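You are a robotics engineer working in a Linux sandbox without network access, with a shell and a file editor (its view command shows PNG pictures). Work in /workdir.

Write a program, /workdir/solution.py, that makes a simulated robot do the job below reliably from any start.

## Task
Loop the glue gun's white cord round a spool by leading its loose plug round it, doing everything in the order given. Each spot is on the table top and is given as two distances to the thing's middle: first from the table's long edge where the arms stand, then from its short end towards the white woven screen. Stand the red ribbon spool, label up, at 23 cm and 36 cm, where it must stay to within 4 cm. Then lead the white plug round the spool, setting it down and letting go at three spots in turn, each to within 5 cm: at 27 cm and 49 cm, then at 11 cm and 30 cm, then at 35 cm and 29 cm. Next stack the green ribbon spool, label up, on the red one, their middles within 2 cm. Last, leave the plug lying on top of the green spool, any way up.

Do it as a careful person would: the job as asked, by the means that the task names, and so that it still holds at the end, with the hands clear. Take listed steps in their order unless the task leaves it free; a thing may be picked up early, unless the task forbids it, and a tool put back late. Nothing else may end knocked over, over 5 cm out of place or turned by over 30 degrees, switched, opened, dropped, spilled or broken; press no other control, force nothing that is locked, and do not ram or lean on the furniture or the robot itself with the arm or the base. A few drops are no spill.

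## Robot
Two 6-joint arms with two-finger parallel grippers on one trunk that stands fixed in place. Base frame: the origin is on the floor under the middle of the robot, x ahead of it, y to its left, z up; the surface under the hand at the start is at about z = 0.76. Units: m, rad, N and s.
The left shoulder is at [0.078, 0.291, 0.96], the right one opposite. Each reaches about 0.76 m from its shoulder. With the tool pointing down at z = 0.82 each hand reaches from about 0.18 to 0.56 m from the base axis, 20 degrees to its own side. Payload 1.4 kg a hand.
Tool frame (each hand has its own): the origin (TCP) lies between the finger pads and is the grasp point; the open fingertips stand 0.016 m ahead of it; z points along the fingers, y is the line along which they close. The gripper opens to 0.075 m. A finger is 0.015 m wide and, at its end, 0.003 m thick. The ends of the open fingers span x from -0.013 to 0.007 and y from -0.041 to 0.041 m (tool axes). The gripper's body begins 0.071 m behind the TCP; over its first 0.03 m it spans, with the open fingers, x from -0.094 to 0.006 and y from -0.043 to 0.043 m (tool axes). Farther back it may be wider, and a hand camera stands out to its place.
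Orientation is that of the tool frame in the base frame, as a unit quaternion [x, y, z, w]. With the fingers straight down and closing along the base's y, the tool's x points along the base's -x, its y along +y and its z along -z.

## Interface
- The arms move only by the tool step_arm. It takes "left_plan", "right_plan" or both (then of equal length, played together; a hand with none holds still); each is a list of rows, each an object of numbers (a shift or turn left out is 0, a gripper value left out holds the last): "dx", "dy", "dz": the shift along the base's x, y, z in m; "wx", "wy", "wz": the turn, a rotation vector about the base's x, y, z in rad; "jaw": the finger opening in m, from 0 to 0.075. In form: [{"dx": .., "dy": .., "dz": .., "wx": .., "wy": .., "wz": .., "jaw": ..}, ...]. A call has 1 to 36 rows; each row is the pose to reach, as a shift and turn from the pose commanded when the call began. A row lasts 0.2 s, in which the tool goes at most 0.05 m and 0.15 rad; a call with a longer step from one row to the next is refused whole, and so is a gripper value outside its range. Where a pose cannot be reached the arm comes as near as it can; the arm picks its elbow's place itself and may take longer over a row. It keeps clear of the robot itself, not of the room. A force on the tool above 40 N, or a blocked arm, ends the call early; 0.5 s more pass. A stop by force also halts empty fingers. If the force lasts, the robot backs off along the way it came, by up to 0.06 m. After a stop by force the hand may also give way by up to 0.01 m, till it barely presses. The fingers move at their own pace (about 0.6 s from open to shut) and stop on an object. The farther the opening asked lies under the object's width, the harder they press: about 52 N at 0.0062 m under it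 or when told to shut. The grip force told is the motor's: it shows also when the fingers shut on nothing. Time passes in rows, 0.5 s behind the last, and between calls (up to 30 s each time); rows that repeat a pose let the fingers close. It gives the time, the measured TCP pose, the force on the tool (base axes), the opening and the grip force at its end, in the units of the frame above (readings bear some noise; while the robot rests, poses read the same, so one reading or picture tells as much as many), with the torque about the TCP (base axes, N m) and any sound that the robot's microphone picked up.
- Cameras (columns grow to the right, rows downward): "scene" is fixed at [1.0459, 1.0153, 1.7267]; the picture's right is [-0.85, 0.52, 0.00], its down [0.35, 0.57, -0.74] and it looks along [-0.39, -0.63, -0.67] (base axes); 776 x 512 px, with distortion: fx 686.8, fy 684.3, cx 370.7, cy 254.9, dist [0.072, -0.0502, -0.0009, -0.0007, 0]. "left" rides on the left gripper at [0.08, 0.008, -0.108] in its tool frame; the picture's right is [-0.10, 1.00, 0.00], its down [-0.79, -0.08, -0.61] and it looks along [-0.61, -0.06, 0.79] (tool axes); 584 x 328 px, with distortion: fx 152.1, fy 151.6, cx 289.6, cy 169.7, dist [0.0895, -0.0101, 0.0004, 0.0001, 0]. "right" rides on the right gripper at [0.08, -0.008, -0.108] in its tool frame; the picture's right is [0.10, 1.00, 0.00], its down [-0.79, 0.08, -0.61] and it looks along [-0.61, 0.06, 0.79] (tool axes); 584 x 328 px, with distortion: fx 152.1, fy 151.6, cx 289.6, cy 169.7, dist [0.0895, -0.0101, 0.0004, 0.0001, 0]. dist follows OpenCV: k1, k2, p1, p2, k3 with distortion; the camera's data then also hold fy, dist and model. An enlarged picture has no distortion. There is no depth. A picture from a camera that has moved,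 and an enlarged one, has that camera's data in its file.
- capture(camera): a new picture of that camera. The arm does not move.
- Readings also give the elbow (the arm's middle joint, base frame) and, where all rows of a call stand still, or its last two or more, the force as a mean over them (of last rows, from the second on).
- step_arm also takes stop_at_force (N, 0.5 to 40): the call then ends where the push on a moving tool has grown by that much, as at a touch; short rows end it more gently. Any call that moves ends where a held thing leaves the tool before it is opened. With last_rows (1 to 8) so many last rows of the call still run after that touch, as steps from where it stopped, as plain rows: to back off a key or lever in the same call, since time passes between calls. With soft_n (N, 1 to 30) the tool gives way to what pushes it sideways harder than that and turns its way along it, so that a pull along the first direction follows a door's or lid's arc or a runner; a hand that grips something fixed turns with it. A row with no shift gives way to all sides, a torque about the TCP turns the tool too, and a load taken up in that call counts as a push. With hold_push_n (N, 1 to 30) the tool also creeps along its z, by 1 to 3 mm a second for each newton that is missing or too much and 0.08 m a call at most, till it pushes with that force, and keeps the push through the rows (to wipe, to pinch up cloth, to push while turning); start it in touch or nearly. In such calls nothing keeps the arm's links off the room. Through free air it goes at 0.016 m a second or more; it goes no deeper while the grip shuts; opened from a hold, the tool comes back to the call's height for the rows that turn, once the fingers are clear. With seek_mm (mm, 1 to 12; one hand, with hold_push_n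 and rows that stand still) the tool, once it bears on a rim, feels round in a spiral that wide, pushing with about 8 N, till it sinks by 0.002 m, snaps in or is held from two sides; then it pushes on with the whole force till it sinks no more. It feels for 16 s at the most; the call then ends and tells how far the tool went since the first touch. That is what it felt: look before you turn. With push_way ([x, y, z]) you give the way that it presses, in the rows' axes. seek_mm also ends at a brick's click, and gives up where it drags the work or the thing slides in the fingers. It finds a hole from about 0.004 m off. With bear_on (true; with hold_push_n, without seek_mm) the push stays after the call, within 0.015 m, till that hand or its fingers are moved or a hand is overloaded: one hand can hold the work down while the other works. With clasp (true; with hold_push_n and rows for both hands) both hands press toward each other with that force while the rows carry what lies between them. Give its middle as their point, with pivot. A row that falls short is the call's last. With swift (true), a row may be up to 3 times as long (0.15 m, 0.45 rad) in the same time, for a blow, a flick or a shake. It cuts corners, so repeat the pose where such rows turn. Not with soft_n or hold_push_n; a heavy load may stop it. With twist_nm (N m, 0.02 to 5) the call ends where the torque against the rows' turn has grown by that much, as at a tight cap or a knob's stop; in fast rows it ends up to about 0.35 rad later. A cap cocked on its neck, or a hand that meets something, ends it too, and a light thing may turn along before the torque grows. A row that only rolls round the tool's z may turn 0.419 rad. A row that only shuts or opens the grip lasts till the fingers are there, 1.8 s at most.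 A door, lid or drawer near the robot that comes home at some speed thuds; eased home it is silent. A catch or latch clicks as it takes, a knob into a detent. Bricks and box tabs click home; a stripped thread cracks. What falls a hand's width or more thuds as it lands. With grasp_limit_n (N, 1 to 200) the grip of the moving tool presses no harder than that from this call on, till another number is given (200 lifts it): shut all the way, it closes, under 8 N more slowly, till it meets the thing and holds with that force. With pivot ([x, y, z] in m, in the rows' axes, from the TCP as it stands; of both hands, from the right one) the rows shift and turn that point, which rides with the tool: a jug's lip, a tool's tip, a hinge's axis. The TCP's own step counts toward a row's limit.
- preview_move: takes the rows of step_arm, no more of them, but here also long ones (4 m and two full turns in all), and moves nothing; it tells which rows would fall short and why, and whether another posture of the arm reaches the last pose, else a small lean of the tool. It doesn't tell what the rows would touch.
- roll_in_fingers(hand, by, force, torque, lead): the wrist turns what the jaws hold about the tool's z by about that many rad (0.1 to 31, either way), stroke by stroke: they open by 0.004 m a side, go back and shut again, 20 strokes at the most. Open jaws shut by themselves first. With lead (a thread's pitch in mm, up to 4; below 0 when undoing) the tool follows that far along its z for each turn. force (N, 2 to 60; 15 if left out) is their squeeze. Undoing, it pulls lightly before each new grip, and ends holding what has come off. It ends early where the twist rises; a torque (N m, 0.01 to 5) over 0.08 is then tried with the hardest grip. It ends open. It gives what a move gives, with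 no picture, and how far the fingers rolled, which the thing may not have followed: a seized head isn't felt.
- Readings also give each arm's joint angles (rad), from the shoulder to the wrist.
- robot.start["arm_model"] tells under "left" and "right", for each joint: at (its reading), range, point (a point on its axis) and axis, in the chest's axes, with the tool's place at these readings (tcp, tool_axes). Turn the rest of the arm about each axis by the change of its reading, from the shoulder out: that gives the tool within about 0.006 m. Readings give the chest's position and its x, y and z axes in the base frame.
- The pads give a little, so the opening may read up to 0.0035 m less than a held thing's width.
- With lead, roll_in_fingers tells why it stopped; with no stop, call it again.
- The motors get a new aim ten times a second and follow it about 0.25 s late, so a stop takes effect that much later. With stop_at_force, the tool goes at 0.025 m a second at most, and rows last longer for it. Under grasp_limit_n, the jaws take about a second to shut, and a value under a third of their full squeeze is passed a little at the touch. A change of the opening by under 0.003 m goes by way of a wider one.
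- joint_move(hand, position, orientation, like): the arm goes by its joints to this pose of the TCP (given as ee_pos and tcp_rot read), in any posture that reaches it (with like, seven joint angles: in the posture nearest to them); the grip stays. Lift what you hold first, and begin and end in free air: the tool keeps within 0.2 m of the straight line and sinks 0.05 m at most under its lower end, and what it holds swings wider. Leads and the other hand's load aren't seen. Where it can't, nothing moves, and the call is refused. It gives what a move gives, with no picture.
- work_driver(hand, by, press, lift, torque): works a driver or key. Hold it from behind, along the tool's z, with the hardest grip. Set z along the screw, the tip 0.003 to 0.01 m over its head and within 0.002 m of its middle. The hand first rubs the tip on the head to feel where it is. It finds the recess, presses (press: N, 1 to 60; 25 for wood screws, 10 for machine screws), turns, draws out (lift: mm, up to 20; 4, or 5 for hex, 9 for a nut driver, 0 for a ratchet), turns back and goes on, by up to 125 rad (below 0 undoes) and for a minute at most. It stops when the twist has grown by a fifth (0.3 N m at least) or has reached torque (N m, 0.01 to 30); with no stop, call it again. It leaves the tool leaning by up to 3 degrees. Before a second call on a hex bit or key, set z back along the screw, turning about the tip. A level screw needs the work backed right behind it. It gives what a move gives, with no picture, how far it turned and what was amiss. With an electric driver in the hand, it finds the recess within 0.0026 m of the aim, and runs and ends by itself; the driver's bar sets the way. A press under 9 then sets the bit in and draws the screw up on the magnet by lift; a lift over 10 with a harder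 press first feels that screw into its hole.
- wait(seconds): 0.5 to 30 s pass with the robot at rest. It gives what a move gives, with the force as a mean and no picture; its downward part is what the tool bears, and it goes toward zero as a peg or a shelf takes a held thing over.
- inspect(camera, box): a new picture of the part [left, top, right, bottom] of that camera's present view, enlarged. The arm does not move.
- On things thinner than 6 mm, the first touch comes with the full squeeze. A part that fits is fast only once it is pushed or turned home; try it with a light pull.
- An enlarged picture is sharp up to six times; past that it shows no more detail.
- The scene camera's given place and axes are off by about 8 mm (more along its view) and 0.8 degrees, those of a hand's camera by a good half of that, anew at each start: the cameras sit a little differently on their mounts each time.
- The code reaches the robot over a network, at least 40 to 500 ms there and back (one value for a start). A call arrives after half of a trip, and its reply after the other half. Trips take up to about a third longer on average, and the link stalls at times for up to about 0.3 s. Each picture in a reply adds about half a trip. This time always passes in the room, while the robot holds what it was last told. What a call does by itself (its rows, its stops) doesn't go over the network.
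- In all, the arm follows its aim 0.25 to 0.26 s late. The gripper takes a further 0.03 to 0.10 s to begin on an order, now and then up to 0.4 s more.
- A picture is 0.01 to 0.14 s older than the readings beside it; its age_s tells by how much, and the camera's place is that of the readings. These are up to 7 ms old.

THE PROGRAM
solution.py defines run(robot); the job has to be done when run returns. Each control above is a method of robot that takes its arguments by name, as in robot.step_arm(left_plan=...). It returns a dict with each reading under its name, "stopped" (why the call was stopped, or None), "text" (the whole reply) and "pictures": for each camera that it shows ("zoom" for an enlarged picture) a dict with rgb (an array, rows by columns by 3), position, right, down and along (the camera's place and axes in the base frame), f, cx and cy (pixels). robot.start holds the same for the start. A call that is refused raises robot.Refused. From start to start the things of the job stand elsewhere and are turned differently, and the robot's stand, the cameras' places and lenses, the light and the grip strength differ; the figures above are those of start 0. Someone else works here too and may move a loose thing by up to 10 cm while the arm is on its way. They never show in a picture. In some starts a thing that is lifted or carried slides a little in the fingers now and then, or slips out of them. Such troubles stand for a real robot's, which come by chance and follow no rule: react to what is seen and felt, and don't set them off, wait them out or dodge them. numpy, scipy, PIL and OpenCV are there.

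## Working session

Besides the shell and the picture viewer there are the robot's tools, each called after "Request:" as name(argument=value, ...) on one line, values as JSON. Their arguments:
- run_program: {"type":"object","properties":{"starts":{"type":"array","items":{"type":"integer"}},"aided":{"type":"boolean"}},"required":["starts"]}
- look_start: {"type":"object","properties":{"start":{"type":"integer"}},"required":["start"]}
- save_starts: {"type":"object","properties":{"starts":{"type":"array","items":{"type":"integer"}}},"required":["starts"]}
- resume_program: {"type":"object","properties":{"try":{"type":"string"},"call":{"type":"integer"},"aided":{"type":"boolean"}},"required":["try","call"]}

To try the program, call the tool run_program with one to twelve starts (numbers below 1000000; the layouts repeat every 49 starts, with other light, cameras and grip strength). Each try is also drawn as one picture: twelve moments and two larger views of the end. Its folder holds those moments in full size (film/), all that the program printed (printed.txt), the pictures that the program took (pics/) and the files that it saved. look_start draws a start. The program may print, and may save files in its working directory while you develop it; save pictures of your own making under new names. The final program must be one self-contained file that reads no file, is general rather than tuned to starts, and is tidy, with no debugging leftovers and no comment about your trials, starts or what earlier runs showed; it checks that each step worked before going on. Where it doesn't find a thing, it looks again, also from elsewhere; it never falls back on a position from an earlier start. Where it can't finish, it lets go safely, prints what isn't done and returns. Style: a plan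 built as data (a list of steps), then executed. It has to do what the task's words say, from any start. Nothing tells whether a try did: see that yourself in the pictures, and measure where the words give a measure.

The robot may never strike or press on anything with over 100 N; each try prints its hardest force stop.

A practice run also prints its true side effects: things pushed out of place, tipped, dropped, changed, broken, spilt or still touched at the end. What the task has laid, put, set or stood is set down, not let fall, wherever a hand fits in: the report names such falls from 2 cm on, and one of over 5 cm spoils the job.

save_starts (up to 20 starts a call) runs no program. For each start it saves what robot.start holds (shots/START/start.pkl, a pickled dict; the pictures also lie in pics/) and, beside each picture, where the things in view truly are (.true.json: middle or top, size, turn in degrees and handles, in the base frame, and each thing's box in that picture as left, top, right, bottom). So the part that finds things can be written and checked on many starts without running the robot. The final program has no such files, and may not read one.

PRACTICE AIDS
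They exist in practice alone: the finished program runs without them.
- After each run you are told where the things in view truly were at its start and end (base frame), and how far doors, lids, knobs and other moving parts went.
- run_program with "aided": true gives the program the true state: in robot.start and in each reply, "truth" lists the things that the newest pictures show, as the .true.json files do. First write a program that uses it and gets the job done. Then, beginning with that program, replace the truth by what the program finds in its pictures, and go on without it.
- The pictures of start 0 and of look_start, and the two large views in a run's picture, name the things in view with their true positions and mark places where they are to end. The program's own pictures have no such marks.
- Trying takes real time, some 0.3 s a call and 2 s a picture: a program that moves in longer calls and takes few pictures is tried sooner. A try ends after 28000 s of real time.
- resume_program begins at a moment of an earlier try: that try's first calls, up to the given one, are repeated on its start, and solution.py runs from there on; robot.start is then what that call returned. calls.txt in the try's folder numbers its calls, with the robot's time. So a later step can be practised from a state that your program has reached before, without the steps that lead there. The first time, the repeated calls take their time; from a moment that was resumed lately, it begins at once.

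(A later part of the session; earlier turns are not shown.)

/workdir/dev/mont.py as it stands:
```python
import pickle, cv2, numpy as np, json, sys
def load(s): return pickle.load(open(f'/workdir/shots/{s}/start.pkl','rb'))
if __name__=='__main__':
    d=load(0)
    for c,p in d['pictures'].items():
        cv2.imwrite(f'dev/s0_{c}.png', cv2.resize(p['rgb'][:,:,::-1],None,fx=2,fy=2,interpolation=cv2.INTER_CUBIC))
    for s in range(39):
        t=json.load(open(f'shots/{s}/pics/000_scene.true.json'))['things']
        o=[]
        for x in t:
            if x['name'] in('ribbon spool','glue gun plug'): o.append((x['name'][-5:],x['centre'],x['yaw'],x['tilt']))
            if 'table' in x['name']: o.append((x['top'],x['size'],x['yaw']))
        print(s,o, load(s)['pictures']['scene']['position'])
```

```bash
cd /workdir; cat > dev/m2.py <<'E'
from mont import *
for k in range(4):
    ims=[]
    for s in range(k*12,k*12+12):
        im=load(s)['pictures']['scene']['rgb'][:,:,::-1].copy()
        im=cv2.resize(im,(620,410),interpolation=cv2.INTER_AREA)
        cv2.putText(im,str(s),(5,25),0,0.8,(0,255,255),2)
        ims.append(im)
    cv2.imwrite(f'/workdir/dev/m{k}.png',np.vstack([np.hstack(ims[i*3:i*3+3]) for i in range(4)]))
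for s in range(49):
    d=load(s)
    print(s,d['left_ee_pos'],d['right_ee_pos'],d['pictures']['scene']['rgb'].shape,d['pictures']['scene']['f'],d['pictures']['left']['rgb'].shape,d['pictures']['left']['f'],d['chest position'], d['pictures']['left']['model'], d['pictures']['scene']['model'])
E
cd dev; python3 m2.py
```

```text
0 [0.2916, 0.1646, 1.0026] [0.3186, -0.1052, 0.9581] (512, 776, 3) 686.8 (328, 584, 3) 152.1 [0.0, 0.0001, 0.96] radial radial
1 [0.2607, 0.0777, 1.0052] [0.283, -0.1756, 1.0247] (512, 776, 3) 561.1 (328, 584, 3) 152.1 [0.0, -0.0, 0.9599] radial radial
2 [0.3448, 0.1939, 0.9573] [0.3068, -0.1306, 0.9802] (512, 776, 3) 453.6 (328, 584, 3) 152.1 [0.0001, -0.0, 0.96] radial radial
3 [0.2661, 0.057, 0.9582] [0.2936, -0.1582, 0.9837] (512, 776, 3) 446.5 (328, 584, 3) 152.1 [-0.0001, -0.0, 0.9602] radial radial
4 [0.3072, 0.1296, 1.0038] [0.3325, -0.2078, 0.9575] (512, 776, 3) 510.6 (328, 584, 3) 152.1 [0.0, 0.0001, 0.9599] radial radial
5 [0.325, 0.0799, 0.9576] [0.2983, -0.1497, 0.997] (512, 776, 3) 524.0 (328, 584, 3) 152.1 [-0.0001, 0.0001, 0.96] radial radial
6 [0.3478, 0.1858, 0.9577] [0.264, -0.4583, 1.003] (512, 776, 3) 529.3 (328, 584, 3) 152.1 [0.0, 0.0001, 0.9599] radial radial
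7 [0.31, 0.1207, 0.958] [0.304, -0.1399, 1.0206] (512, 776, 3) 532.8 (328, 584, 3) 152.1 [0.0002, -0.0001, 0.96] radial radial
8 [0.3099, 0.123, 0.9576] [0.3094, -0.1232, 0.9576] (512, 776, 3) 600.1 (328, 584, 3) 152.1 [-0.0002, -0.0001, 0.9601] radial radial
9 [0.3219, 0.0926, 0.9575] [0.3056, -0.2482, 0.9892] (512, 776, 3) 632.0 (328, 584, 3) 152.1 [-0.0, 0.0001, 0.9602] radial radial
10 [0.268, 0.0556, 0.9576] [0.3292, -0.2163, 0.9821] (512, 776, 3) 596.1 (328, 584, 3) 152.1 [-0.0001, -0.0001, 0.9599] radial radial
11 [0.2644, 0.0741, 1.0045] [0.333, -0.21, 0.9574] (512, 776, 3) 699.3 (328, 584, 3) 152.1 [-0.0, 0.0002, 0.96] radial radial
12 [0.2575, 0.0898, 0.999] [0.2933, -0.1589, 1.0109] (512, 776, 3) 505.8 (328, 584, 3) 152.1 [0.0002, -0.0002, 0.9602] radial radial
13 [0.2585, 0.0851, 1.0125] [0.2311, -0.4951, 0.9906] (512, 776, 3) 565.5 (328, 584, 3) 152.1 [-0.0, -0.0, 0.9601] radial radial
14 [0.2513, 0.1036, 1.0169] [0.3044, -0.1354, 0.9961] (512, 776, 3) 636.9 (328, 584, 3) 152.1 [-0.0001, -0.0, 0.9599] radial radial
15 [0.2588, 0.0835, 0.9904] [0.3095, -0.123, 1.0017] (512, 776, 3) 680.5 (328, 584, 3) 152.1 [0.0, 0.0, 0.96] radial radial
16 [0.2824, 0.1775, 1.0196] [0.3189, -0.0955, 0.9581] (512, 776, 3) 445.5 (328, 584, 3) 152.1 [0.0, 0.0, 0.9599] radial radial
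17 [0.2958, 0.1554, 0.9876] [0.3139, -0.1086, 0.9578] (512, 776, 3) 514.3 (328, 584, 3) 152.1 [0.0, 0.0001, 0.96] radial radial
18 [0.2976, 0.1513, 0.9915] [0.2684, -0.4526, 0.987] (512, 776, 3) 556.1 (328, 584, 3) 152.1 [-0.0001, -0.0001, 0.9599] radial radial
19 [0.2629, 0.0786, 0.9777] [0.3036, -0.1384, 0.987] (512, 776, 3) 481.5 (328, 584, 3) 152.1 [0.0003, -0.0001, 0.9599] radial radial
20 [0.3465, 0.1871, 0.9576] [0.2597, -0.4625, 1.0062] (512, 776, 3) 539.8 (328, 584, 3) 152.1 [0.0001, 0.0, 0.9599] radial radial
21 [0.2981, 0.1529, 1.0102] [0.2502, -0.1091, 1.0203] (512, 776, 3) 473.4 (328, 584, 3) 152.1 [-0.0001, -0.0001, 0.9599] radial radial
22 [0.3053, 0.1317, 0.9581] [0.3113, -0.1202, 0.9578] (512, 776, 3) 652.0 (328, 584, 3) 152.1 [-0.0001, -0.0, 0.9599] radial radial
23 [0.3033, 0.1394, 0.9855] [0.2629, -0.0821, 1.0247] (512, 776, 3) 471.8 (328, 584, 3) 152.1 [-0.0001, 0.0, 0.9598] radial radial
24 [0.2706, 0.0398, 0.9822] [0.2872, -0.1687, 1.0031] (512, 776, 3) 533.6 (328, 584, 3) 152.1 [0.0001, -0.0, 0.96] radial radial
25 [0.3112, 0.1189, 0.958] [0.2653, -0.4614, 0.9798] (512, 776, 3) 481.5 (328, 584, 3) 152.1 [0.0, -0.0002, 0.9601] radial radial
26 [0.2998, 0.1459, 1.0007] [0.3248, -0.0804, 0.9581] (512, 776, 3) 648.4 (328, 584, 3) 152.1 [-0.0, 0.0001, 0.9601] radial radial
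27 [0.3488, 0.1798, 0.9579] [0.2592, -0.0815, 1.0013] (512, 776, 3) 515.9 (328, 584, 3) 152.1 [-0.0001, 0.0002, 0.96] radial radial
28 [0.3181, 0.0976, 0.958] [0.3454, -0.1906, 0.9578] (512, 776, 3) 405.7 (328, 584, 3) 152.1 [-0.0, 0.0, 0.96] radial radial
29 [0.3117, 0.1091, 0.9571] [0.3111, -0.1234, 0.9779] (512, 776, 3) 445.6 (328, 584, 3) 152.1 [-0.0, 0.0001, 0.9599] radial radial
30 [0.2924, 0.1623, 0.9909] [0.2685, -0.0541, 0.957] (512, 776, 3) 411.2 (328, 584, 3) 152.1 [-0.0, -0.0001, 0.96] radial radial
31 [0.3252, 0.0801, 0.9579] [0.3755, -0.2261, 0.9573] (512, 776, 3) 526.6 (328, 584, 3) 152.1 [0.0001, 0.0001, 0.96] radial radial
32 [0.3209, 0.0885, 0.9584] [0.3445, -0.188, 0.9574] (512, 776, 3) 490.0 (328, 584, 3) 152.1 [0.0, 0.0001, 0.9599] radial radial
33 [0.3576, 0.171, 0.958] [0.2647, -0.4561, 1.0038] (512, 776, 3) 532.6 (328, 584, 3) 152.1 [0.0002, -0.0, 0.9599] radial radial
34 [0.3095, 0.12, 0.9779] [0.2563, -0.0897, 1.0112] (512, 776, 3) 538.6 (328, 584, 3) 152.1 [-0.0002, -0.0002, 0.96] radial radial
35 [0.2626, 0.0733, 0.9954] [0.3529, -0.1759, 0.9574] (512, 776, 3) 555.2 (328, 584, 3) 152.1 [0.0002, -0.0, 0.9601] radial radial
36 [0.2918, 0.1612, 0.9915] [0.3039, -0.1355, 0.9573] (512, 776, 3) 527.3 (328, 584, 3) 152.1 [-0.0002, 0.0, 0.9602] radial radial
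37 [0.3393, 0.2038, 0.9578] [0.2547, -0.0962, 1.0071] (512, 776, 3) 699.3 (328, 584, 3) 152.1 [-0.0001, 0.0001, 0.96] radial radial
38 [0.2573, 0.0954, 1.0005] [0.3081, -0.1262, 0.9904] (512, 776, 3) 527.6 (328, 584, 3) 152.1 [-0.0001, 0.0001, 0.96] radial radial
39 [0.3391, 0.1998, 0.9575] [0.267, -0.4548, 0.9558] (512, 776, 3) 578.3 (328, 584, 3) 152.1 [0.0001, 0.0, 0.96] radial radial
40 [0.2683, 0.0579, 0.9582] [0.3594, -0.2559, 0.9579] (512, 776, 3) 514.4 (328, 584, 3) 152.1 [0.0001, -0.0, 0.96] radial radial
41 [0.3037, 0.1326, 1.0116] [0.3252, -0.079, 0.9578] (512, 776, 3) 699.3 (328, 584, 3) 152.1 [-0.0002, 0.0, 0.9601] radial radial
42 [0.3717, 0.2089, 0.9576] [0.3065, -0.131, 0.995] (512, 776, 3) 582.3 (328, 584, 3) 152.1 [-0.0001, -0.0, 0.9601] radial radial
43 [0.3075, 0.1291, 1.0022] [0.305, -0.1354, 0.9838] (512, 776, 3) 635.1 (328, 584, 3) 152.1 [-0.0, 0.0002, 0.9601] radial radial
44 [0.2636, 0.0748, 1.0035] [0.3069, -0.1291, 0.9911] (512, 776, 3) 437.5 (328, 584, 3) 152.1 [0.0001, -0.0002, 0.96] radial radial
45 [0.3347, 0.2105, 0.9571] [0.3091, -0.1238, 0.9579] (512, 776, 3) 489.0 (328, 584, 3) 152.1 [-0.0001, 0.0001, 0.9599] radial radial
46 [0.3128, 0.1081, 0.9583] [0.2891, -0.1653, 1.0144] (512, 776, 3) 514.7 (328, 584, 3) 152.1 [0.0001, -0.0001, 0.9601] radial radial
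47 [0.3149, 0.1072, 0.9583] [0.3429, -0.1916, 0.9576] (512, 776, 3) 500.6 (328, 584, 3) 152.1 [-0.0001, -0.0001, 0.9601] radial radial
48 [0.3377, 0.2035, 0.9849] [0.3157, -0.1111, 0.9579] (512, 776, 3) 530.8 (328, 584, 3) 152.1 [-0.0, 0.0, 0.9601] radial radial
```

View /workdir/runs/004_start9/pics/000_scene.png

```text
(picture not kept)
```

View /workdir/dev/m0.png

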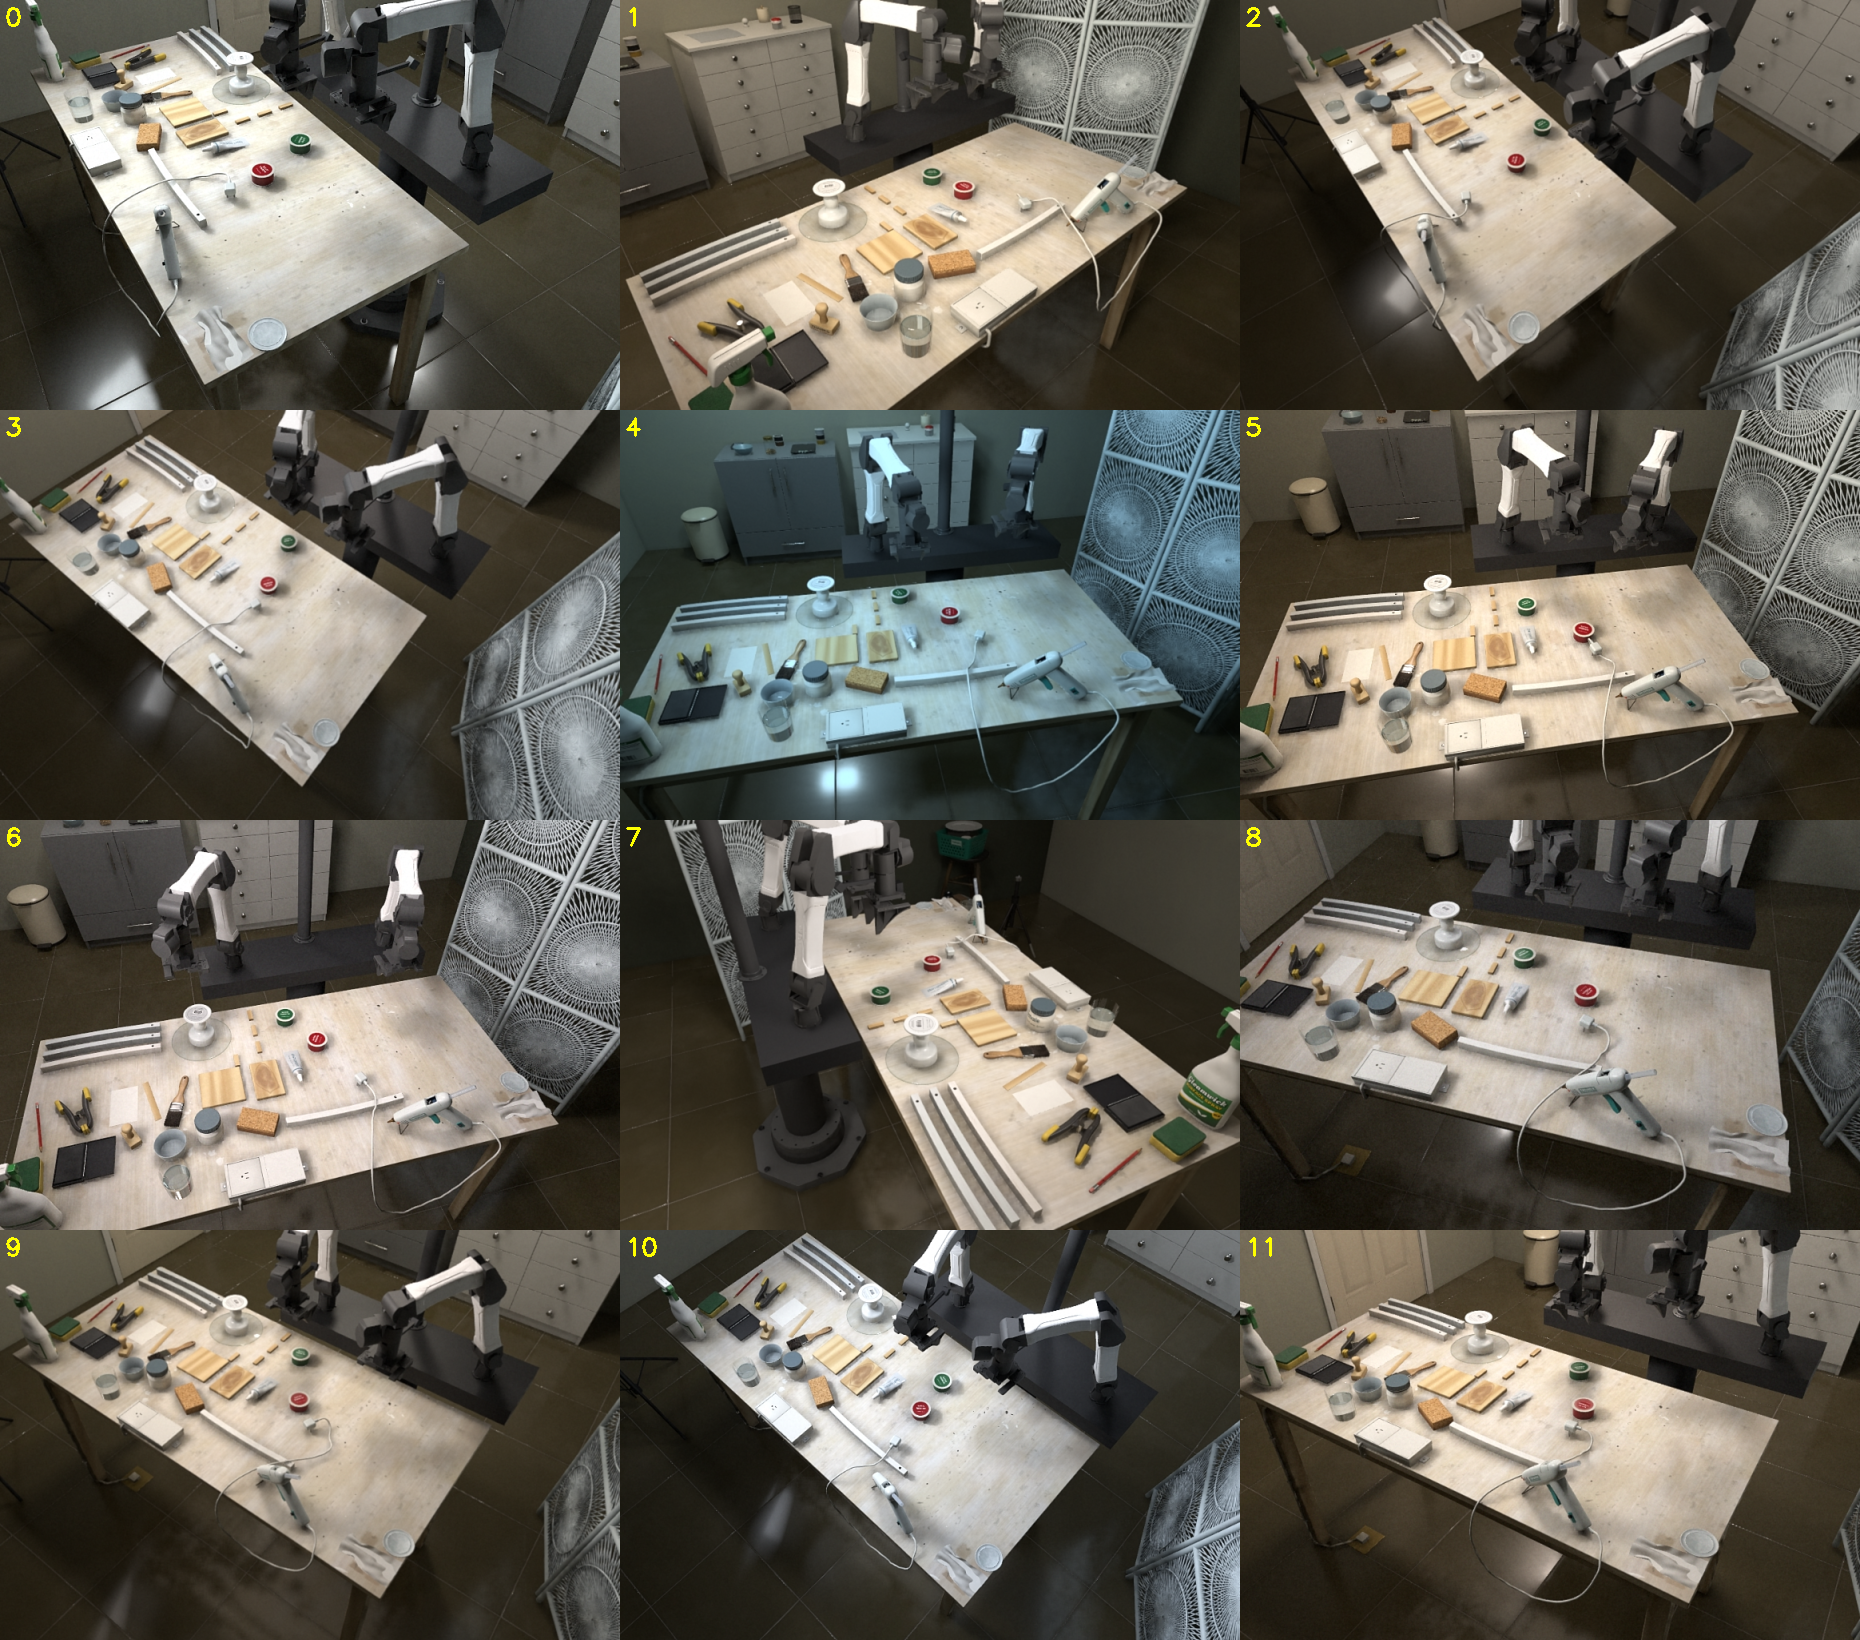

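```bash
cd /workdir; cat > solution.py <<'E'
import numpy as np, cv2
def proj(p, X):
    d=np.asarray(X,float)-p['position']
    x,y,z=d@p['right'],d@p['down'],d@p['along']
    x/=z;y/=z;r2=x*x+y*y;k=p['dist']
    s=1+k[0]*r2+k[1]*r2*r2
    return p['cx']+p['f']*x*s,p['cy']+p['fy']*y*s
def run(robot):
    s=robot.start
    p=s['pictures']['scene']
    print(type(s['truth']), s['truth'] if not isinstance(s['truth'],dict) else list(s['truth'].keys()))
    T=s['truth']
    if isinstance(T,dict): T=T.get('things',T)
    for t in T:
        if t['name'] in('glue gun plug',):
            u,v=proj(p,t['centre'])
            r=robot.inspect(camera='scene',box=[int(u-60),int(v-42),int(u+60),int(v+42)])
            print({k:(v if k!='rgb' else v.shape) for k,v in r['pictures']['zoom'].items()}, r['time_s'])
    u,v=proj(p,np.array(s['left_ee_pos'])+[0,0,0.06])
    try:
        r=robot.inspect(camera='scene',box=[int(u-100),max(0,int(v-70)),int(u+100),int(v+70)])
    except robot.Refused as e: print(e)
    r=robot.inspect(camera='right',box=[220,110,380,250])
    print({k:(v if k!='rgb' else v.shape) for k,v in r['pictures']['zoom'].items()})
    r=robot.step_arm(left_plan=[{'dz':0.01}])
    print(r['text']); print(r.keys(), r['pictures'].keys())
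    r=robot.preview_move(left_plan=[{'dx':0.3}])
    print(r)
E
cat > dev/kin.py <<'E'
import numpy as np
from mont import *
for s in range(49):
    t=json.load(open(f'/workdir/shots/{s}/pics/000_scene.true.json'))['things']
    pl=[x for x in t if x['name']=='glue gun plug']
    tb=[x for x in t if x['name']=='craft table far end']
    if not pl: print(s,'no plug'); continue
    c=pl[0]['centre']; out=[]
    for sy in(0.3,-0.3):
        r=np.hypot(c[0]-0.06,c[1]-sy)-0.02; dz=0.96-0.785; D=np.hypot(r,dz)
        cs=(0.2406**2+D*D-0.51**2)/(2*0.2406*D)
        out.append(round(np.degrees(np.arctan2(dz,r)+np.arccos(np.clip(cs,-1,1)))))
    print(s,c,pl[0]['yaw'],pl[0]['tilt'],tb[0]['top'] if tb else None,out, np.round(np.array(c[:2])-tb[0]['top'][:2]+[0.35,-0.22],3) if tb else None)
E
cd dev; python3 kin.py
```

```text
0 [0.61, -0.019, 0.78] 156.0 1 [0.55, 0.23, 0.76] [63, 68] [ 0.41  -0.469]
1 [0.653, -0.094, 0.78] 67.0 1 [0.55, 0.18, 0.76] [41, 66] [ 0.453 -0.494]
2 [0.708, -0.009, 0.78] -27.0 0 [0.6, 0.23, 0.76] [38, 41] [ 0.458 -0.459]
3 [0.61, -0.086, 0.78] -109.0 8 [0.6, 0.18, 0.76] [54, 75] [ 0.36  -0.486]
4 [0.58, -0.019, 0.78] -122.0 4 [0.55, 0.23, 0.76] [70, 75] [ 0.38  -0.469]
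5 [0.612, -0.088, 0.78] 106.0 1 [0.55, 0.18, 0.76] [53, 74] [ 0.412 -0.488]
6 [0.634, -0.002, 0.78] -72.0 0 [0.55, 0.28, 0.76] [60, 61] [ 0.434 -0.502]
7 [0.634, -0.006, 0.78] -10.0 1 [0.55, 0.28, 0.76] [60, 61] [ 0.434 -0.506]
8 [0.58, 0.034, 0.78] -15.0 4 [0.55, 0.28, 0.76] [76, 68] [ 0.38  -0.466]
9 [0.514, -0.052, 0.78] 66.0 2 [0.5, 0.18, 0.76] [78, 92] [ 0.364 -0.452]
10 [0.614, -0.102, 0.78] -78.0 0 [0.5, 0.18, 0.76] [50, 75] [ 0.464 -0.502]
11 [0.611, -0.067, 0.78] 5.0 1 [0.6, 0.18, 0.76] [57, 73] [ 0.361 -0.467]
12 [0.641, -0.007, 0.78] -8.0 1 [0.55, 0.23, 0.76] [58, 60] [ 0.441 -0.457]
13 [0.6, -0.055, 0.78] 53.0 1 [0.55, 0.18, 0.76] [61, 74] [ 0.4   -0.455]
14 [0.685, -0.003, 0.78] -133.0 0 [0.6, 0.28, 0.76] [47, 48] [ 0.435 -0.503]
15 [0.658, -0.046, 0.78] 23.0 1 [0.55, 0.23, 0.76] [48, 60] [ 0.458 -0.496]
16 [0.715, 0.026, 0.78] 167.0 0 [0.6, 0.28, 0.76] [41, 32] [ 0.465 -0.474]
17 [0.725, -0.005, 0.78] -110.0 3 [0.6, 0.23, 0.76] [32, 34] [ 0.475 -0.455]
18 [0.551, -0.002, 0.78] 128.0 0 [0.5, 0.23, 0.76] [78, 78] [ 0.401 -0.452]
19 [0.63, -0.003, 0.78] 81.0 2 [0.55, 0.23, 0.76] [61, 62] [ 0.43  -0.453]
20 [0.624, -0.013, 0.78] -138.0 0 [0.55, 0.23, 0.76] [61, 64] [ 0.424 -0.463]
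21 [0.595, -0.018, 0.78] -50.0 0 [0.55, 0.23, 0.76] [67, 71] [ 0.395 -0.468]
22 [0.577, -0.016, 0.78] 112.0 1 [0.5, 0.23, 0.76] [71, 75] [ 0.427 -0.466]
23 [0.71, 0.029, 0.78] -123.0 0 [0.6, 0.28, 0.76] [44, 34] [ 0.46  -0.471]
24 [0.499, -0.08, 0.78] -51.0 6 [0.5, 0.18, 0.76] [77, 98] [ 0.349 -0.48 ]
25 [0.7, 0.026, 0.779] 140.0 30 [0.6, 0.28, 0.76] [46, 38] [ 0.45  -0.474]
26 [0.648, 0.004, 0.78] -36.0 0 [0.55, 0.28, 0.76] [58, 57] [ 0.448 -0.496]
27 [0.701, -0.018, 0.78] 157.0 9 [0.6, 0.28, 0.76] [39, 45] [ 0.451 -0.518]
28 [0.663, -0.013, 0.78] 166.0 1 [0.6, 0.23, 0.76] [52, 55] [ 0.413 -0.463]
29 [0.562, -0.021, 0.78] -151.0 2 [0.55, 0.23, 0.76] [73, 79] [ 0.362 -0.471]
30 [0.664, 0.049, 0.78] -5.0 3 [0.55, 0.28, 0.76] [59, 46] [ 0.464 -0.451]
31 [0.694, -0.06, 0.78] -109.0 0 [0.6, 0.18, 0.76] [33, 52] [ 0.444 -0.46 ]
32 [0.61, -0.101, 0.78] 14.0 0 [0.5, 0.18, 0.76] [51, 76] [ 0.46  -0.501]
33 [0.679, -0.016, 0.78] 24.0 1 [0.6, 0.23, 0.76] [47, 51] [ 0.429 -0.466]
34 [0.624, 0.032, 0.78] 19.0 1 [0.6, 0.28, 0.76] [66, 59] [ 0.374 -0.468]
35 [0.704, -0.02, 0.78] -109.0 0 [0.6, 0.23, 0.76] [38, 44] [ 0.454 -0.47 ]
36 [0.658, -0.016, 0.78] -17.0 1 [0.6, 0.23, 0.76] [52, 57] [ 0.408 -0.466]
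37 [0.549, 0.037, 0.78] 92.0 2 [0.55, 0.28, 0.76] [83, 74] [ 0.349 -0.463]
38 [0.624, -0.039, 0.78] 99.0 2 [0.55, 0.23, 0.76] [58, 67] [ 0.424 -0.489]
39 [0.611, 0.042, 0.78] 162.0 0 [0.6, 0.28, 0.76] [70, 60] [ 0.361 -0.458]
40 [0.654, -0.1, 0.78] -28.0 0 [0.55, 0.18, 0.76] [39, 66] [ 0.454 -0.5  ]
41 [0.682, 0.038, 0.78] -57.0 0 [0.6, 0.28, 0.76] [53, 42] [ 0.432 -0.462]
42 [0.52, 0.027, 0.78] 172.0 0 [0.5, 0.28, 0.76] [88, 81] [ 0.37  -0.473]
43 [0.675, -0.026, 0.78] -41.0 0 [0.55, 0.23, 0.76] [46, 53] [ 0.475 -0.476]
44 [0.633, -0.018, 0.78] 123.0 0 [0.55, 0.23, 0.76] [58, 63] [ 0.433 -0.468]
45 [0.61, -0.012, 0.78] -23.0 0 [0.55, 0.28, 0.76] [64, 67] [ 0.41  -0.512]
46 [0.539, -0.005, 0.78] -172.0 0 [0.55, 0.23, 0.76] [80, 81] [ 0.339 -0.455]
47 [0.591, -0.055, 0.78] -149.0 2 [0.6, 0.23, 0.76] [63, 76] [ 0.341 -0.505]
48 [0.646, 0.033, 0.78] -146.0 0 [0.55, 0.28, 0.76] [61, 53] [ 0.446 -0.467]
```

Request:
run_program(starts=[0,8,25], aided=true)

```text
start 0: the program crashed; ended at 0 s after 1 calls; force stops 0; side effects: none; picture: runs/005_start0/film.png
truly, at the start (base frame, m): ribbon spool middle [0.499, -0.042, 0.777], turned 89.0 degrees; craft table far end top [0.55, 0.23, 0.76], turned 0.0 degrees; glue gun plug middle [0.61, -0.019, 0.78], turned 156.0 degrees; craft table top [0.66, -0.5, 0.76], turned 0.0 degrees; ribbon spool middle [0.334, -0.108, 0.777], turned 39.0 degrees; small wooden block middle [0.33, -0.33, 0.765], turned 0.0 degrees; craft adhesive tube middle [0.52, -0.23, 0.771], turned 90.0 degrees; small wooden block middle [0.25, -0.33, 0.765], turned 0.0 degrees; small wooden block middle [0.41, -0.33, 0.765], turned 0.0 degrees; adhesive tube cap middle [0.582, -0.23, 0.779], turned 90.0 degrees; wooden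 plaque middle [0.55, -0.33, 0.767], turned 0.0 degrees; small wooden block middle [0.45, -0.41, 0.765], turned 0.0 degrees; candle holder middle [0.318, -0.506, 0.822], turned 0.0 degrees; round glass plate middle [0.32, -0.51, 0.762], turned 0.0 degrees; wooden slat middle [0.723, -0.13, 0.773], turned 90.0 degrees
truly, at the end (base frame, m): ribbon spool middle [0.499, -0.042, 0.777], turned 89.0 degrees; craft table far end top [0.55, 0.23, 0.76], turned 0.0 degrees; glue gun plug middle [0.61, -0.019, 0.78], turned 156.0 degrees; craft table top [0.66, -0.5, 0.76], turned 0.0 degrees; ribbon spool middle [0.334, -0.108, 0.777], turned 39.0 degrees; small wooden block middle [0.33, -0.33, 0.765], turned 0.0 degrees; craft adhesive tube middle [0.52, -0.23, 0.771], turned 90.0 degrees; small wooden block middle [0.25, -0.33, 0.765], turned 0.0 degrees; small wooden block middle [0.41, -0.33, 0.765], turned 0.0 degrees; adhesive tube cap middle [0.582, -0.23, 0.779], turned 90.0 degrees; wooden plaque middle [0.55, -0.33, 0.767], turned 0.0 degrees; small wooden block middle [0.45, -0.41, 0.765], turned 0.0 degrees; candle holder middle [0.318, -0.506, 0.822], turned 0.0 degrees; round glass plate middle [0.32, -0.51, 0.762], turned 0.0 degrees; wooden slat middle [0.723, -0.13, 0.773], turned 90.0 degrees
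ize': [0.07, 0.07, 0.034], 'yaw': 89.0, 'tilt': 0, 'foot_top_z': [0.76, 0.794]}, {'name': 'craft table far end', 'top': [0.55, 0.23, 0.76], 'size': [0.66, 0.4], 'yaw': 0.0}, {'name': 'glue gun plug', 'centre': [0.61, -0.019, 0.78], 'size': [0.03, 0.034, 0.041], 'yaw': 156.0, 'tilt': 1, 'foot_top_z': [0.76, 0.801]}, {'name': 'craft table', 'top': [0.66, -0.5, 0.76], 'size': [0.42, 0.98], 'yaw': 0.0}, {'name': 'ribbon spool', 'centre': [0.334, -0.108, 0.777], 'size': [0.07, 0.07, 0.034], 'yaw': 39.0, 'tilt': 0, 'foot_top_z': [0.76, 0.794]}, {'name': 'small wooden block', 'centre': [0.33, -0.33, 0.765], 'size': [0.048, 0.016, 0.01], 'yaw': 0.0, 'tilt': 0, 'foot_top_z': [0.76, 0.769]}, {'name': 'craft adhesive tube', 'centre': [0.52, -0.23, 0.771], 'size': [0.051, 0.033, 0.141], 'yaw': 90.0, 'tilt': 82, 'foot_top_z': [0.745, 0.797]}, {'name': 'small wooden block', 'centre': [0.25, -0.33, 0.765], 'size': [0.048, 0.016, 0.01], 'yaw': 0.0, 'tilt': 0, 'foot_top_z': [0.76, 0.769]}, {'name': 'small wooden block', 'centre': [0.41, -0.33, 0.765], 'size': [0.048, 0.016, 0.01], 'yaw': 0.0, 'tilt': 0, 'foot_top_z': [0.76, 0.769]}, {'name': 'adhesive tube cap', 'centre': [0.582, -0.23, 0.779], 'size': [0.017, 0.017, 0.027], 'yaw': 90.0, 'tilt': 82, 'foot_top_z': [0.769, 0.789]}, {'name': 'wooden plaque', 'centre': [0.55, -0.33, 0.767], 'size': [0.14, 0.09, 0.014], 'yaw': 0.0, 'tilt': 0, 'foot_top_z': [0.76, 0.774]}, {'name': 'small wooden block', 'centre': [0.45, -0.41, 0.765], 'size': [0.048, 0.016, 0.01], 'yaw': 0.0, 'tilt': 0, 'foot_top_z': [0.76, 0.769]}, {'name': 'candle holder', 'centre': [0.318, -0.506, 0.822], 'size': [0.09, 0.09, 0.116], 'yaw': 0.0, 'tilt': 0, 'foot_top_z': [0.764, 0.88]}, {'name': 'round glass plate', 'centre': [0.32, -0.51, 0.762], 'size': [0.2, 0.2, 0.004],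 'yaw': 0.0, 'tilt': 0, 'foot_top_z': [0.76, 0.764]}, {'name': 'wooden slat', 'centre': [0.723, -0.13, 0.773], 'size': [0.358, 0.025, 0.026], 'yaw': 90.0, 'tilt': 0, 'foot_top_z': [0.76, 0.786]}]
Traceback (most recent call last):
  File "solution.py", line 18, in run
    print({k:(v if k!='rgb' else v.shape) for k,v in r['pictures']['zoom'].items()}, r['time_s'])
                                                                                     ~^^^^^^^^^^
KeyError: 'time_s'

start 8: the program crashed; ended at 0 s after 1 calls; force stops 0; side effects: none; picture: runs/005_start8/film.png
truly, at the start (base frame, m): ribbon spool middle [0.467, 0.01, 0.777], turned -27.0 degrees; craft table far end top [0.55, 0.28, 0.76], turned 0.0 degrees; glue gun plug middle [0.58, 0.034, 0.78], turned -15.0 degrees; craft table top [0.66, -0.45, 0.76], turned 0.0 degrees; ribbon spool middle [0.354, -0.201, 0.777], turned 146.0 degrees; small wooden block middle [0.33, -0.28, 0.765], turned 0.0 degrees; small wooden block middle [0.25, -0.28, 0.765], turned 0.0 degrees; small wooden block middle [0.41, -0.28, 0.765], turned 0.0 degrees; craft adhesive tube middle [0.52, -0.18, 0.771], turned 90.0 degrees; adhesive tube cap middle [0.582, -0.18, 0.779], turned 90.0 degrees; small wooden block middle [0.45, -0.36, 0.765], turned 0.0 degrees; wooden plaque middle [0.55, -0.28, 0.767], turned 0.0 degrees; candle holder middle [0.318, -0.456, 0.822], turned 0.0 degrees; round glass plate middle [0.32, -0.46, 0.762], turned 0.0 degrees; square base board middle [0.545, -0.42, 0.766], turned 0.0 degrees
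truly, at the end (base frame, m): ribbon spool middle [0.467, 0.01, 0.777], turned -27.0 degrees; craft table far end top [0.55, 0.28, 0.76], turned 0.0 degrees; glue gun plug middle [0.58, 0.034, 0.78], turned -15.0 degrees; craft table top [0.66, -0.45, 0.76], turned 0.0 degrees; ribbon spool middle [0.354, -0.201, 0.777], turned 146.0 degrees; small wooden block middle [0.33, -0.28, 0.765], turned 0.0 degrees; small wooden block middle [0.25, -0.28, 0.765], turned 0.0 degrees; small wooden block middle [0.41, -0.28, 0.765], turned 0.0 degrees; craft adhesive tube middle [0.52, -0.18, 0.771], turned 90.0 degrees; adhesive tube cap middle [0.582, -0.18, 0.779], turned 90.0 degrees; small wooden block middle [0.45, -0.36, 0.765], turned 0.0 degrees; wooden plaque middle [0.55, -0.28, 0.767], turned 0.0 degrees; candle holder middle [0.318, -0.456, 0.822], turned 0.0 degrees; round glass plate middle [0.32, -0.46, 0.762], turned 0.0 degrees; square base board middle [0.545, -0.42, 0.766], turned 0.0 degrees
[0.07, 0.07, 0.034], 'yaw': -27.0, 'tilt': 0, 'foot_top_z': [0.76, 0.794]}, {'name': 'craft table far end', 'top': [0.55, 0.28, 0.76], 'size': [0.66, 0.4], 'yaw': 0.0}, {'name': 'glue gun plug', 'centre': [0.58, 0.034, 0.78], 'size': [0.03, 0.034, 0.041], 'yaw': -15.0, 'tilt': 4, 'foot_top_z': [0.759, 0.802]}, {'name': 'craft table', 'top': [0.66, -0.45, 0.76], 'size': [0.42, 0.98], 'yaw': 0.0}, {'name': 'ribbon spool', 'centre': [0.354, -0.201, 0.777], 'size': [0.07, 0.07, 0.034], 'yaw': 146.0, 'tilt': 0, 'foot_top_z': [0.76, 0.794]}, {'name': 'small wooden block', 'centre': [0.33, -0.28, 0.765], 'size': [0.048, 0.016, 0.01], 'yaw': 0.0, 'tilt': 0, 'foot_top_z': [0.76, 0.769]}, {'name': 'small wooden block', 'centre': [0.25, -0.28, 0.765], 'size': [0.048, 0.016, 0.01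], 'yaw': 0.0, 'tilt': 0, 'foot_top_z': [0.76, 0.769]}, {'name': 'small wooden block', 'centre': [0.41, -0.28, 0.765], 'size': [0.048, 0.016, 0.01], 'yaw': 0.0, 'tilt': 0, 'foot_top_z': [0.76, 0.769]}, {'name': 'craft adhesive tube', 'centre': [0.52, -0.18, 0.771], 'size': [0.051, 0.033, 0.141], 'yaw': 90.0, 'tilt': 82, 'foot_top_z': [0.745, 0.797]}, {'name': 'adhesive tube cap', 'centre': [0.582, -0.18, 0.779], 'size': [0.017, 0.017, 0.027], 'yaw': 90.0, 'tilt': 82, 'foot_top_z': [0.769, 0.789]}, {'name': 'small wooden block', 'centre': [0.45, -0.36, 0.765], 'size': [0.048, 0.016, 0.01], 'yaw': 0.0, 'tilt': 0, 'foot_top_z': [0.76, 0.769]}, {'name': 'wooden plaque', 'centre': [0.55, -0.28, 0.767], 'size': [0.14, 0.09, 0.014], 'yaw': 0.0, 'tilt': 0, 'foot_top_z': [0.76, 0.774]}, {'name': 'candle holder', 'centre': [0.318, -0.456, 0.822], 'size': [0.09, 0.09, 0.116], 'yaw': 0.0, 'tilt': 0, 'foot_top_z': [0.764, 0.88]}, {'name': 'round glass plate', 'centre': [0.32, -0.46, 0.762], 'size': [0.2, 0.2, 0.004], 'yaw': 0.0, 'tilt': 0, 'foot_top_z': [0.76, 0.764]}, {'name': 'square base board', 'centre': [0.545, -0.42, 0.766], 'size': [0.13, 0.13, 0.012], 'yaw': 0.0, 'tilt': 0, 'foot_top_z': [0.76, 0.772]}]
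Traceback (most recent call last):
  File "solution.py", line 18, in run
    print({k:(v if k!='rgb' else v.shape) for k,v in r['pictures']['zoom'].items()}, r['time_s'])
                                                                                     ~^^^^^^^^^^
KeyError: 'time_s'

start 25: the program crashed; ended at 0 s after 1 calls; force stops 0; side effects: none; picture: runs/005_start25/film.png
truly, at the start (base frame, m): ribbon spool middle [0.59, -0.093, 0.777], turned 81.0 degrees; craft table far end top [0.6, 0.28, 0.76], turned 0.0 degrees; glue gun plug middle [0.7, 0.026, 0.779], turned 140.0 degrees; craft table top [0.71, -0.45, 0.76], turned 0.0 degrees; ribbon spool middle [0.363, -0.173, 0.777], turned -176.0 degrees; candle holder middle [0.368, -0.456, 0.822], turned 0.0 degrees; round glass plate middle [0.37, -0.46, 0.762], turned 0.0 degrees; small wooden block middle [0.3, -0.28, 0.765], turned 0.0 degrees; small wooden block middle [0.38, -0.28, 0.765], turned 0.0 degrees; small wooden block middle [0.5, -0.36, 0.765], turned 0.0 degrees; small wooden block middle [0.46, -0.28, 0.765], turned 0.0 degrees; wooden slat middle [0.287, -0.77, 0.773], turned 90.0 degrees; wooden slat middle [0.336, -0.77, 0.773], turned 90.0 degrees; wooden slat middle [0.387, -0.77, 0.773], turned 90.0 degrees; square base board middle [0.595, -0.42, 0.766], turned 0.0 degrees; paint brush middle [0.612, -0.55, 0.767], turned -17.0 degrees
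truly, at the end (base frame, m): ribbon spool middle [0.59, -0.093, 0.777], turned 81.0 degrees; craft table far end top [0.6, 0.28, 0.76], turned 0.0 degrees; glue gun plug middle [0.7, 0.026, 0.779], turned 140.0 degrees; craft table top [0.71, -0.45, 0.76], turned 0.0 degrees; ribbon spool middle [0.363, -0.173, 0.777], turned -176.0 degrees; candle holder middle [0.368, -0.456, 0.822], turned 0.0 degrees; round glass plate middle [0.37, -0.46, 0.762], turned 0.0 degrees; small wooden block middle [0.3, -0.28, 0.765], turned 0.0 degrees; small wooden block middle [0.38, -0.28, 0.765], turned 0.0 degrees; small wooden block middle [0.5, -0.36, 0.765], turned 0.0 degrees; small wooden block middle [0.46, -0.28, 0.765], turned 0.0 degrees; wooden slat middle [0.287, -0.77, 0.773], turned 90.0 degrees; wooden slat middle [0.336, -0.77, 0.773], turned 90.0 degrees; wooden slat middle [0.387, -0.77, 0.773], turned 90.0 degrees; square base board middle [0.595, -0.42, 0.766], turned 0.0 degrees; paint brush middle [0.612, -0.55, 0.767], turned -17.0 degrees
0}, {'name': 'glue gun plug', 'centre': [0.7, 0.026, 0.779], 'size': [0.03, 0.034, 0.041], 'yaw': 140.0, 'tilt': 30, 'foot_top_z': [0.751, 0.807]}, {'name': 'craft table', 'top': [0.71, -0.45, 0.76], 'size': [0.42, 0.98], 'yaw': 0.0}, {'name': 'ribbon spool', 'centre': [0.363, -0.173, 0.777], 'size': [0.07, 0.07, 0.034], 'yaw': -176.0, 'tilt': 0, 'foot_top_z': [0.76, 0.794]}, {'name': 'candle holder', 'centre': [0.368, -0.456, 0.822], 'size': [0.09, 0.09, 0.116], 'yaw': 0.0, 'tilt': 0, 'foot_top_z': [0.764, 0.88]}, {'name': 'round glass plate', 'centre': [0.37, -0.46, 0.762], 'size': [0.2, 0.2, 0.004], 'yaw': 0.0, 'tilt': 0, 'foot_top_z': [0.76, 0.764]}, {'name': 'small wooden block', 'centre': [0.3, -0.28, 0.765], 'size':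 [0.048, 0.016, 0.01], 'yaw': 0.0, 'tilt': 0, 'foot_top_z': [0.76, 0.769]}, {'name': 'small wooden block', 'centre': [0.38, -0.28, 0.765], 'size': [0.048, 0.016, 0.01], 'yaw': 0.0, 'tilt': 0, 'foot_top_z': [0.76, 0.769]}, {'name': 'small wooden block', 'centre': [0.5, -0.36, 0.765], 'size': [0.048, 0.016, 0.01], 'yaw': 0.0, 'tilt': 0, 'foot_top_z': [0.76, 0.769]}, {'name': 'small wooden block', 'centre': [0.46, -0.28, 0.765], 'size': [0.048, 0.016, 0.01], 'yaw': 0.0, 'tilt': 0, 'foot_top_z': [0.76, 0.769]}, {'name': 'wooden slat', 'centre': [0.287, -0.77, 0.773], 'size': [0.358, 0.025, 0.026], 'yaw': 90.0, 'tilt': 0, 'foot_top_z': [0.76, 0.786]}, {'name': 'wooden slat', 'centre': [0.336, -0.77, 0.773], 'size': [0.358, 0.026, 0.026], 'yaw': 90.0, 'tilt': 0, 'foot_top_z': [0.76, 0.786]}, {'name': 'wooden slat', 'centre': [0.387, -0.77, 0.773], 'size': [0.358, 0.025, 0.026], 'yaw': 90.0, 'tilt': 0, 'foot_top_z': [0.76, 0.786]}, {'name': 'square base board', 'centre': [0.595, -0.42, 0.766], 'size': [0.13, 0.13, 0.012], 'yaw': 0.0, 'tilt': 0, 'foot_top_z': [0.76, 0.772]}, {'name': 'paint brush', 'centre': [0.612, -0.55, 0.767], 'size': [0.176, 0.041, 0.013], 'yaw': -17.0, 'tilt': 0, 'foot_top_z': [0.76, 0.773], 'handles': [[0.563, -0.535, 0.766]]}]
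Traceback (most recent call last):
  File "solution.py", line 18, in run
    print({k:(v if k!='rgb' else v.shape) for k,v in r['pictures']['zoom'].items()}, r['time_s'])
                                                                                     ~^^^^^^^^^^
KeyError: 'time_s'
```

```bash
cd /workdir; ls runs/005_start0 runs/005_start0/pics; cat runs/005_start0/pics/*zoom*.json; python3 -c "
import cv2,glob,numpy as np
ims=[cv2.imread(glob.glob(f'runs/005_start{s}/pics/*zoom*.png')[0]) for s in (0,8,25)]
print([i.shape for i in ims])
cv2.imwrite('dev/a.png',np.hstack([cv2.resize(i,(640,448)) for i in ims]))"; cat runs/005_start0/calls.txt
```

```text
runs/005_start0:
calls.txt
film
film.png
pics
printed.txt
solution.py

runs/005_start0/pics:
000_left.json
000_left.png
000_right.json
000_right.png
000_scene.json
000_scene.png
001_zoom.json
001_zoom.png
{"position": [1.0459, 1.0153, 1.7267], "right": [-0.8524, 0.5228, 0.0], "down": [0.3507, 0.5718, -0.7417], "along": [-0.3878, -0.6323, -0.6707], "f": 4184.4, "cx": 878.0, "cy": 377.9, "age_s": 0.054}[(513, 776, 3), (513, 776, 3), (513, 776, 3)]
1 0.1 s inspect
```

View /workdir/dev/a.png

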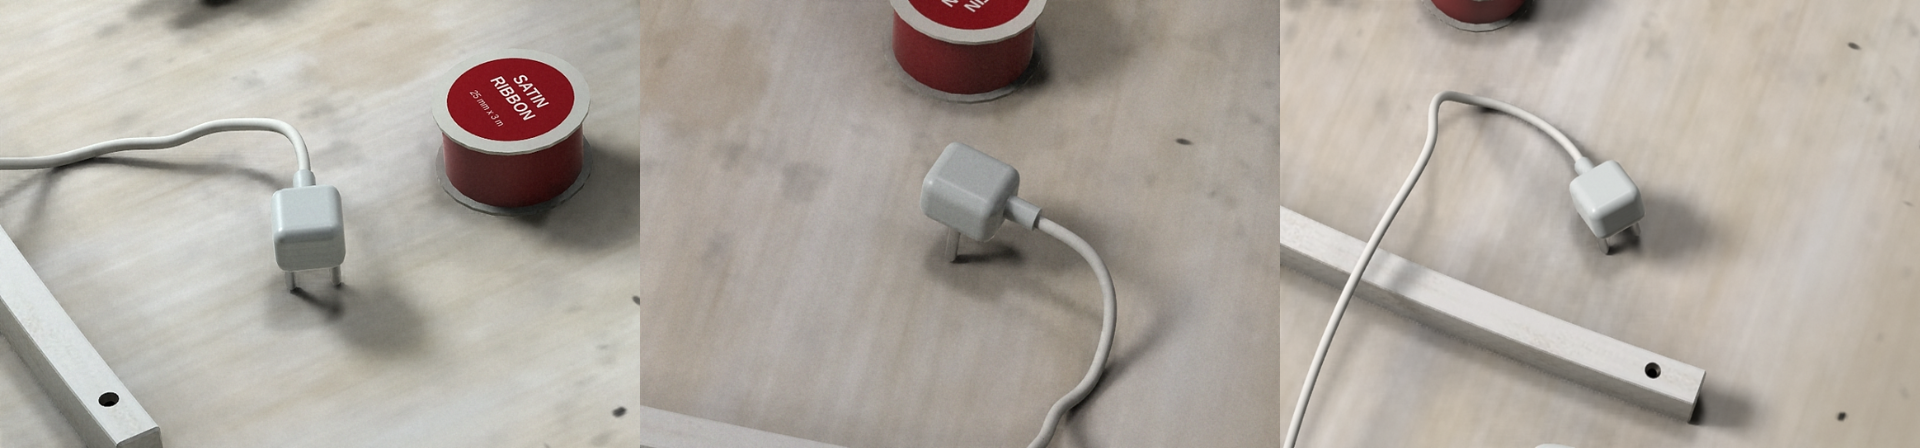

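```bash
cd /workdir; cat > dev/lib0.py <<'E'
import numpy as np, cv2, pickle, time
from scipy.spatial.transform import Rotation as Rot
UP=np.array([0,0,1.])
def unit(v):
    v=np.asarray(v,float); return v/np.linalg.norm(v)
def proj(p, X):
    d=np.asarray(X,float)-p['position']
    x,y,z=d@p['right'],d@p['down'],d@p['along']
    x=x/z;y=y/z;r2=x*x+y*y;k=p.get('dist',[0,0])
    s=1+k[0]*r2+k[1]*r2*r2
    return p['cx']+p['f']*x*s,p['cy']+p.get('fy',p['f'])*y*s
def frame(z,y):
    z=unit(z); y=unit(y-np.dot(y,z)*z); return np.column_stack([np.cross(y,z),y,z])
class Bot:
    def __init__(s,robot):
        s.r=robot; s.last=robot.start; s.log=[]
    def pose(s,h):
        return np.array(s.last[h+'_ee_pos']),Rot.from_quat(s.last[h+'_tcp_rot']).as_matrix()
    def go(s,h,p,R=None,jaw=None,step=0.03,hold=1,**kw):
        p0,R0=s.pose(h); d=np.asarray(p)-p0
        w=np.zeros(3) if R is None else Rot.from_matrix(R@R0.T).as_rotvec()
        n=int(max(1,np.ceil(max(np.linalg.norm(d)/step,np.linalg.norm(w)/0.12))))
        rows=[]
        for i in list(range(1,n+1))+[n]*hold:
            row=dict(zip(('dx','dy','dz','wx','wy','wz'),map(float,np.r_[d,w]*i/n)))
            if jaw is not None: row['jaw']=jaw
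            rows.append(row)
        s.last=s.r.step_arm(**{h+'_plan':rows},**kw)
        p1,R1=s.pose(h)
        print(h,'t',s.last['time_s'],'err',np.round((p1-p)*1000,1),'rot',None if R is None else np.round(np.degrees(Rot.from_matrix(R1@R.T).as_rotvec()),1),'F',s.last[h+'_ft_force'],'op',s.last[h+'_opening'],s.last['stopped'])
        return s.last
E
cat dev/lib0.py > solution.py; cat >> solution.py <<'E'
def run(robot):
    b=Bot(robot); s=robot.start; p=s['pictures']['scene']
    t=time.time()
    r=b.go('left',[0.40,0.2,0.90],frame([0,0,-1],[0,1,0]))
    print(time.time()-t, r['text'], list(r.keys()), list(r['pictures'].keys()))
    for i in range(3): b.go('left',[0.40,0.2,0.90],frame([0,0,-1],[0,1,0]))
    u,v=proj(p,np.array([0.40,0.2,0.97]))
    t=time.time()
    r=robot.inspect(camera='scene',box=[int(u-120),max(0,int(v-80)),int(u+120),int(v+80)])
    print(time.time()-t, r['text'], list(r.keys()))
    r=b.go('left',[0.40,0.2,0.90],frame([0,0,-1],[1,1,0]),jaw=0.03)
    r=robot.inspect(camera='scene',box=[int(u-120),max(0,int(v-80)),int(u+120),int(v+80)])
    t=time.time()
    r=robot.capture(camera='left'); print(time.time()-t, r['text'], list(r.keys()))
    r=robot.inspect(camera='left',box=[200,100,380,220]); print(r['text'])
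    r=robot.preview_move(left_plan=[{'dx':0.3}]); print(r['text'])
    r=robot.wait(seconds=1); print(list(r.keys()))
    print('done')
E
```

```text
(no output)
```

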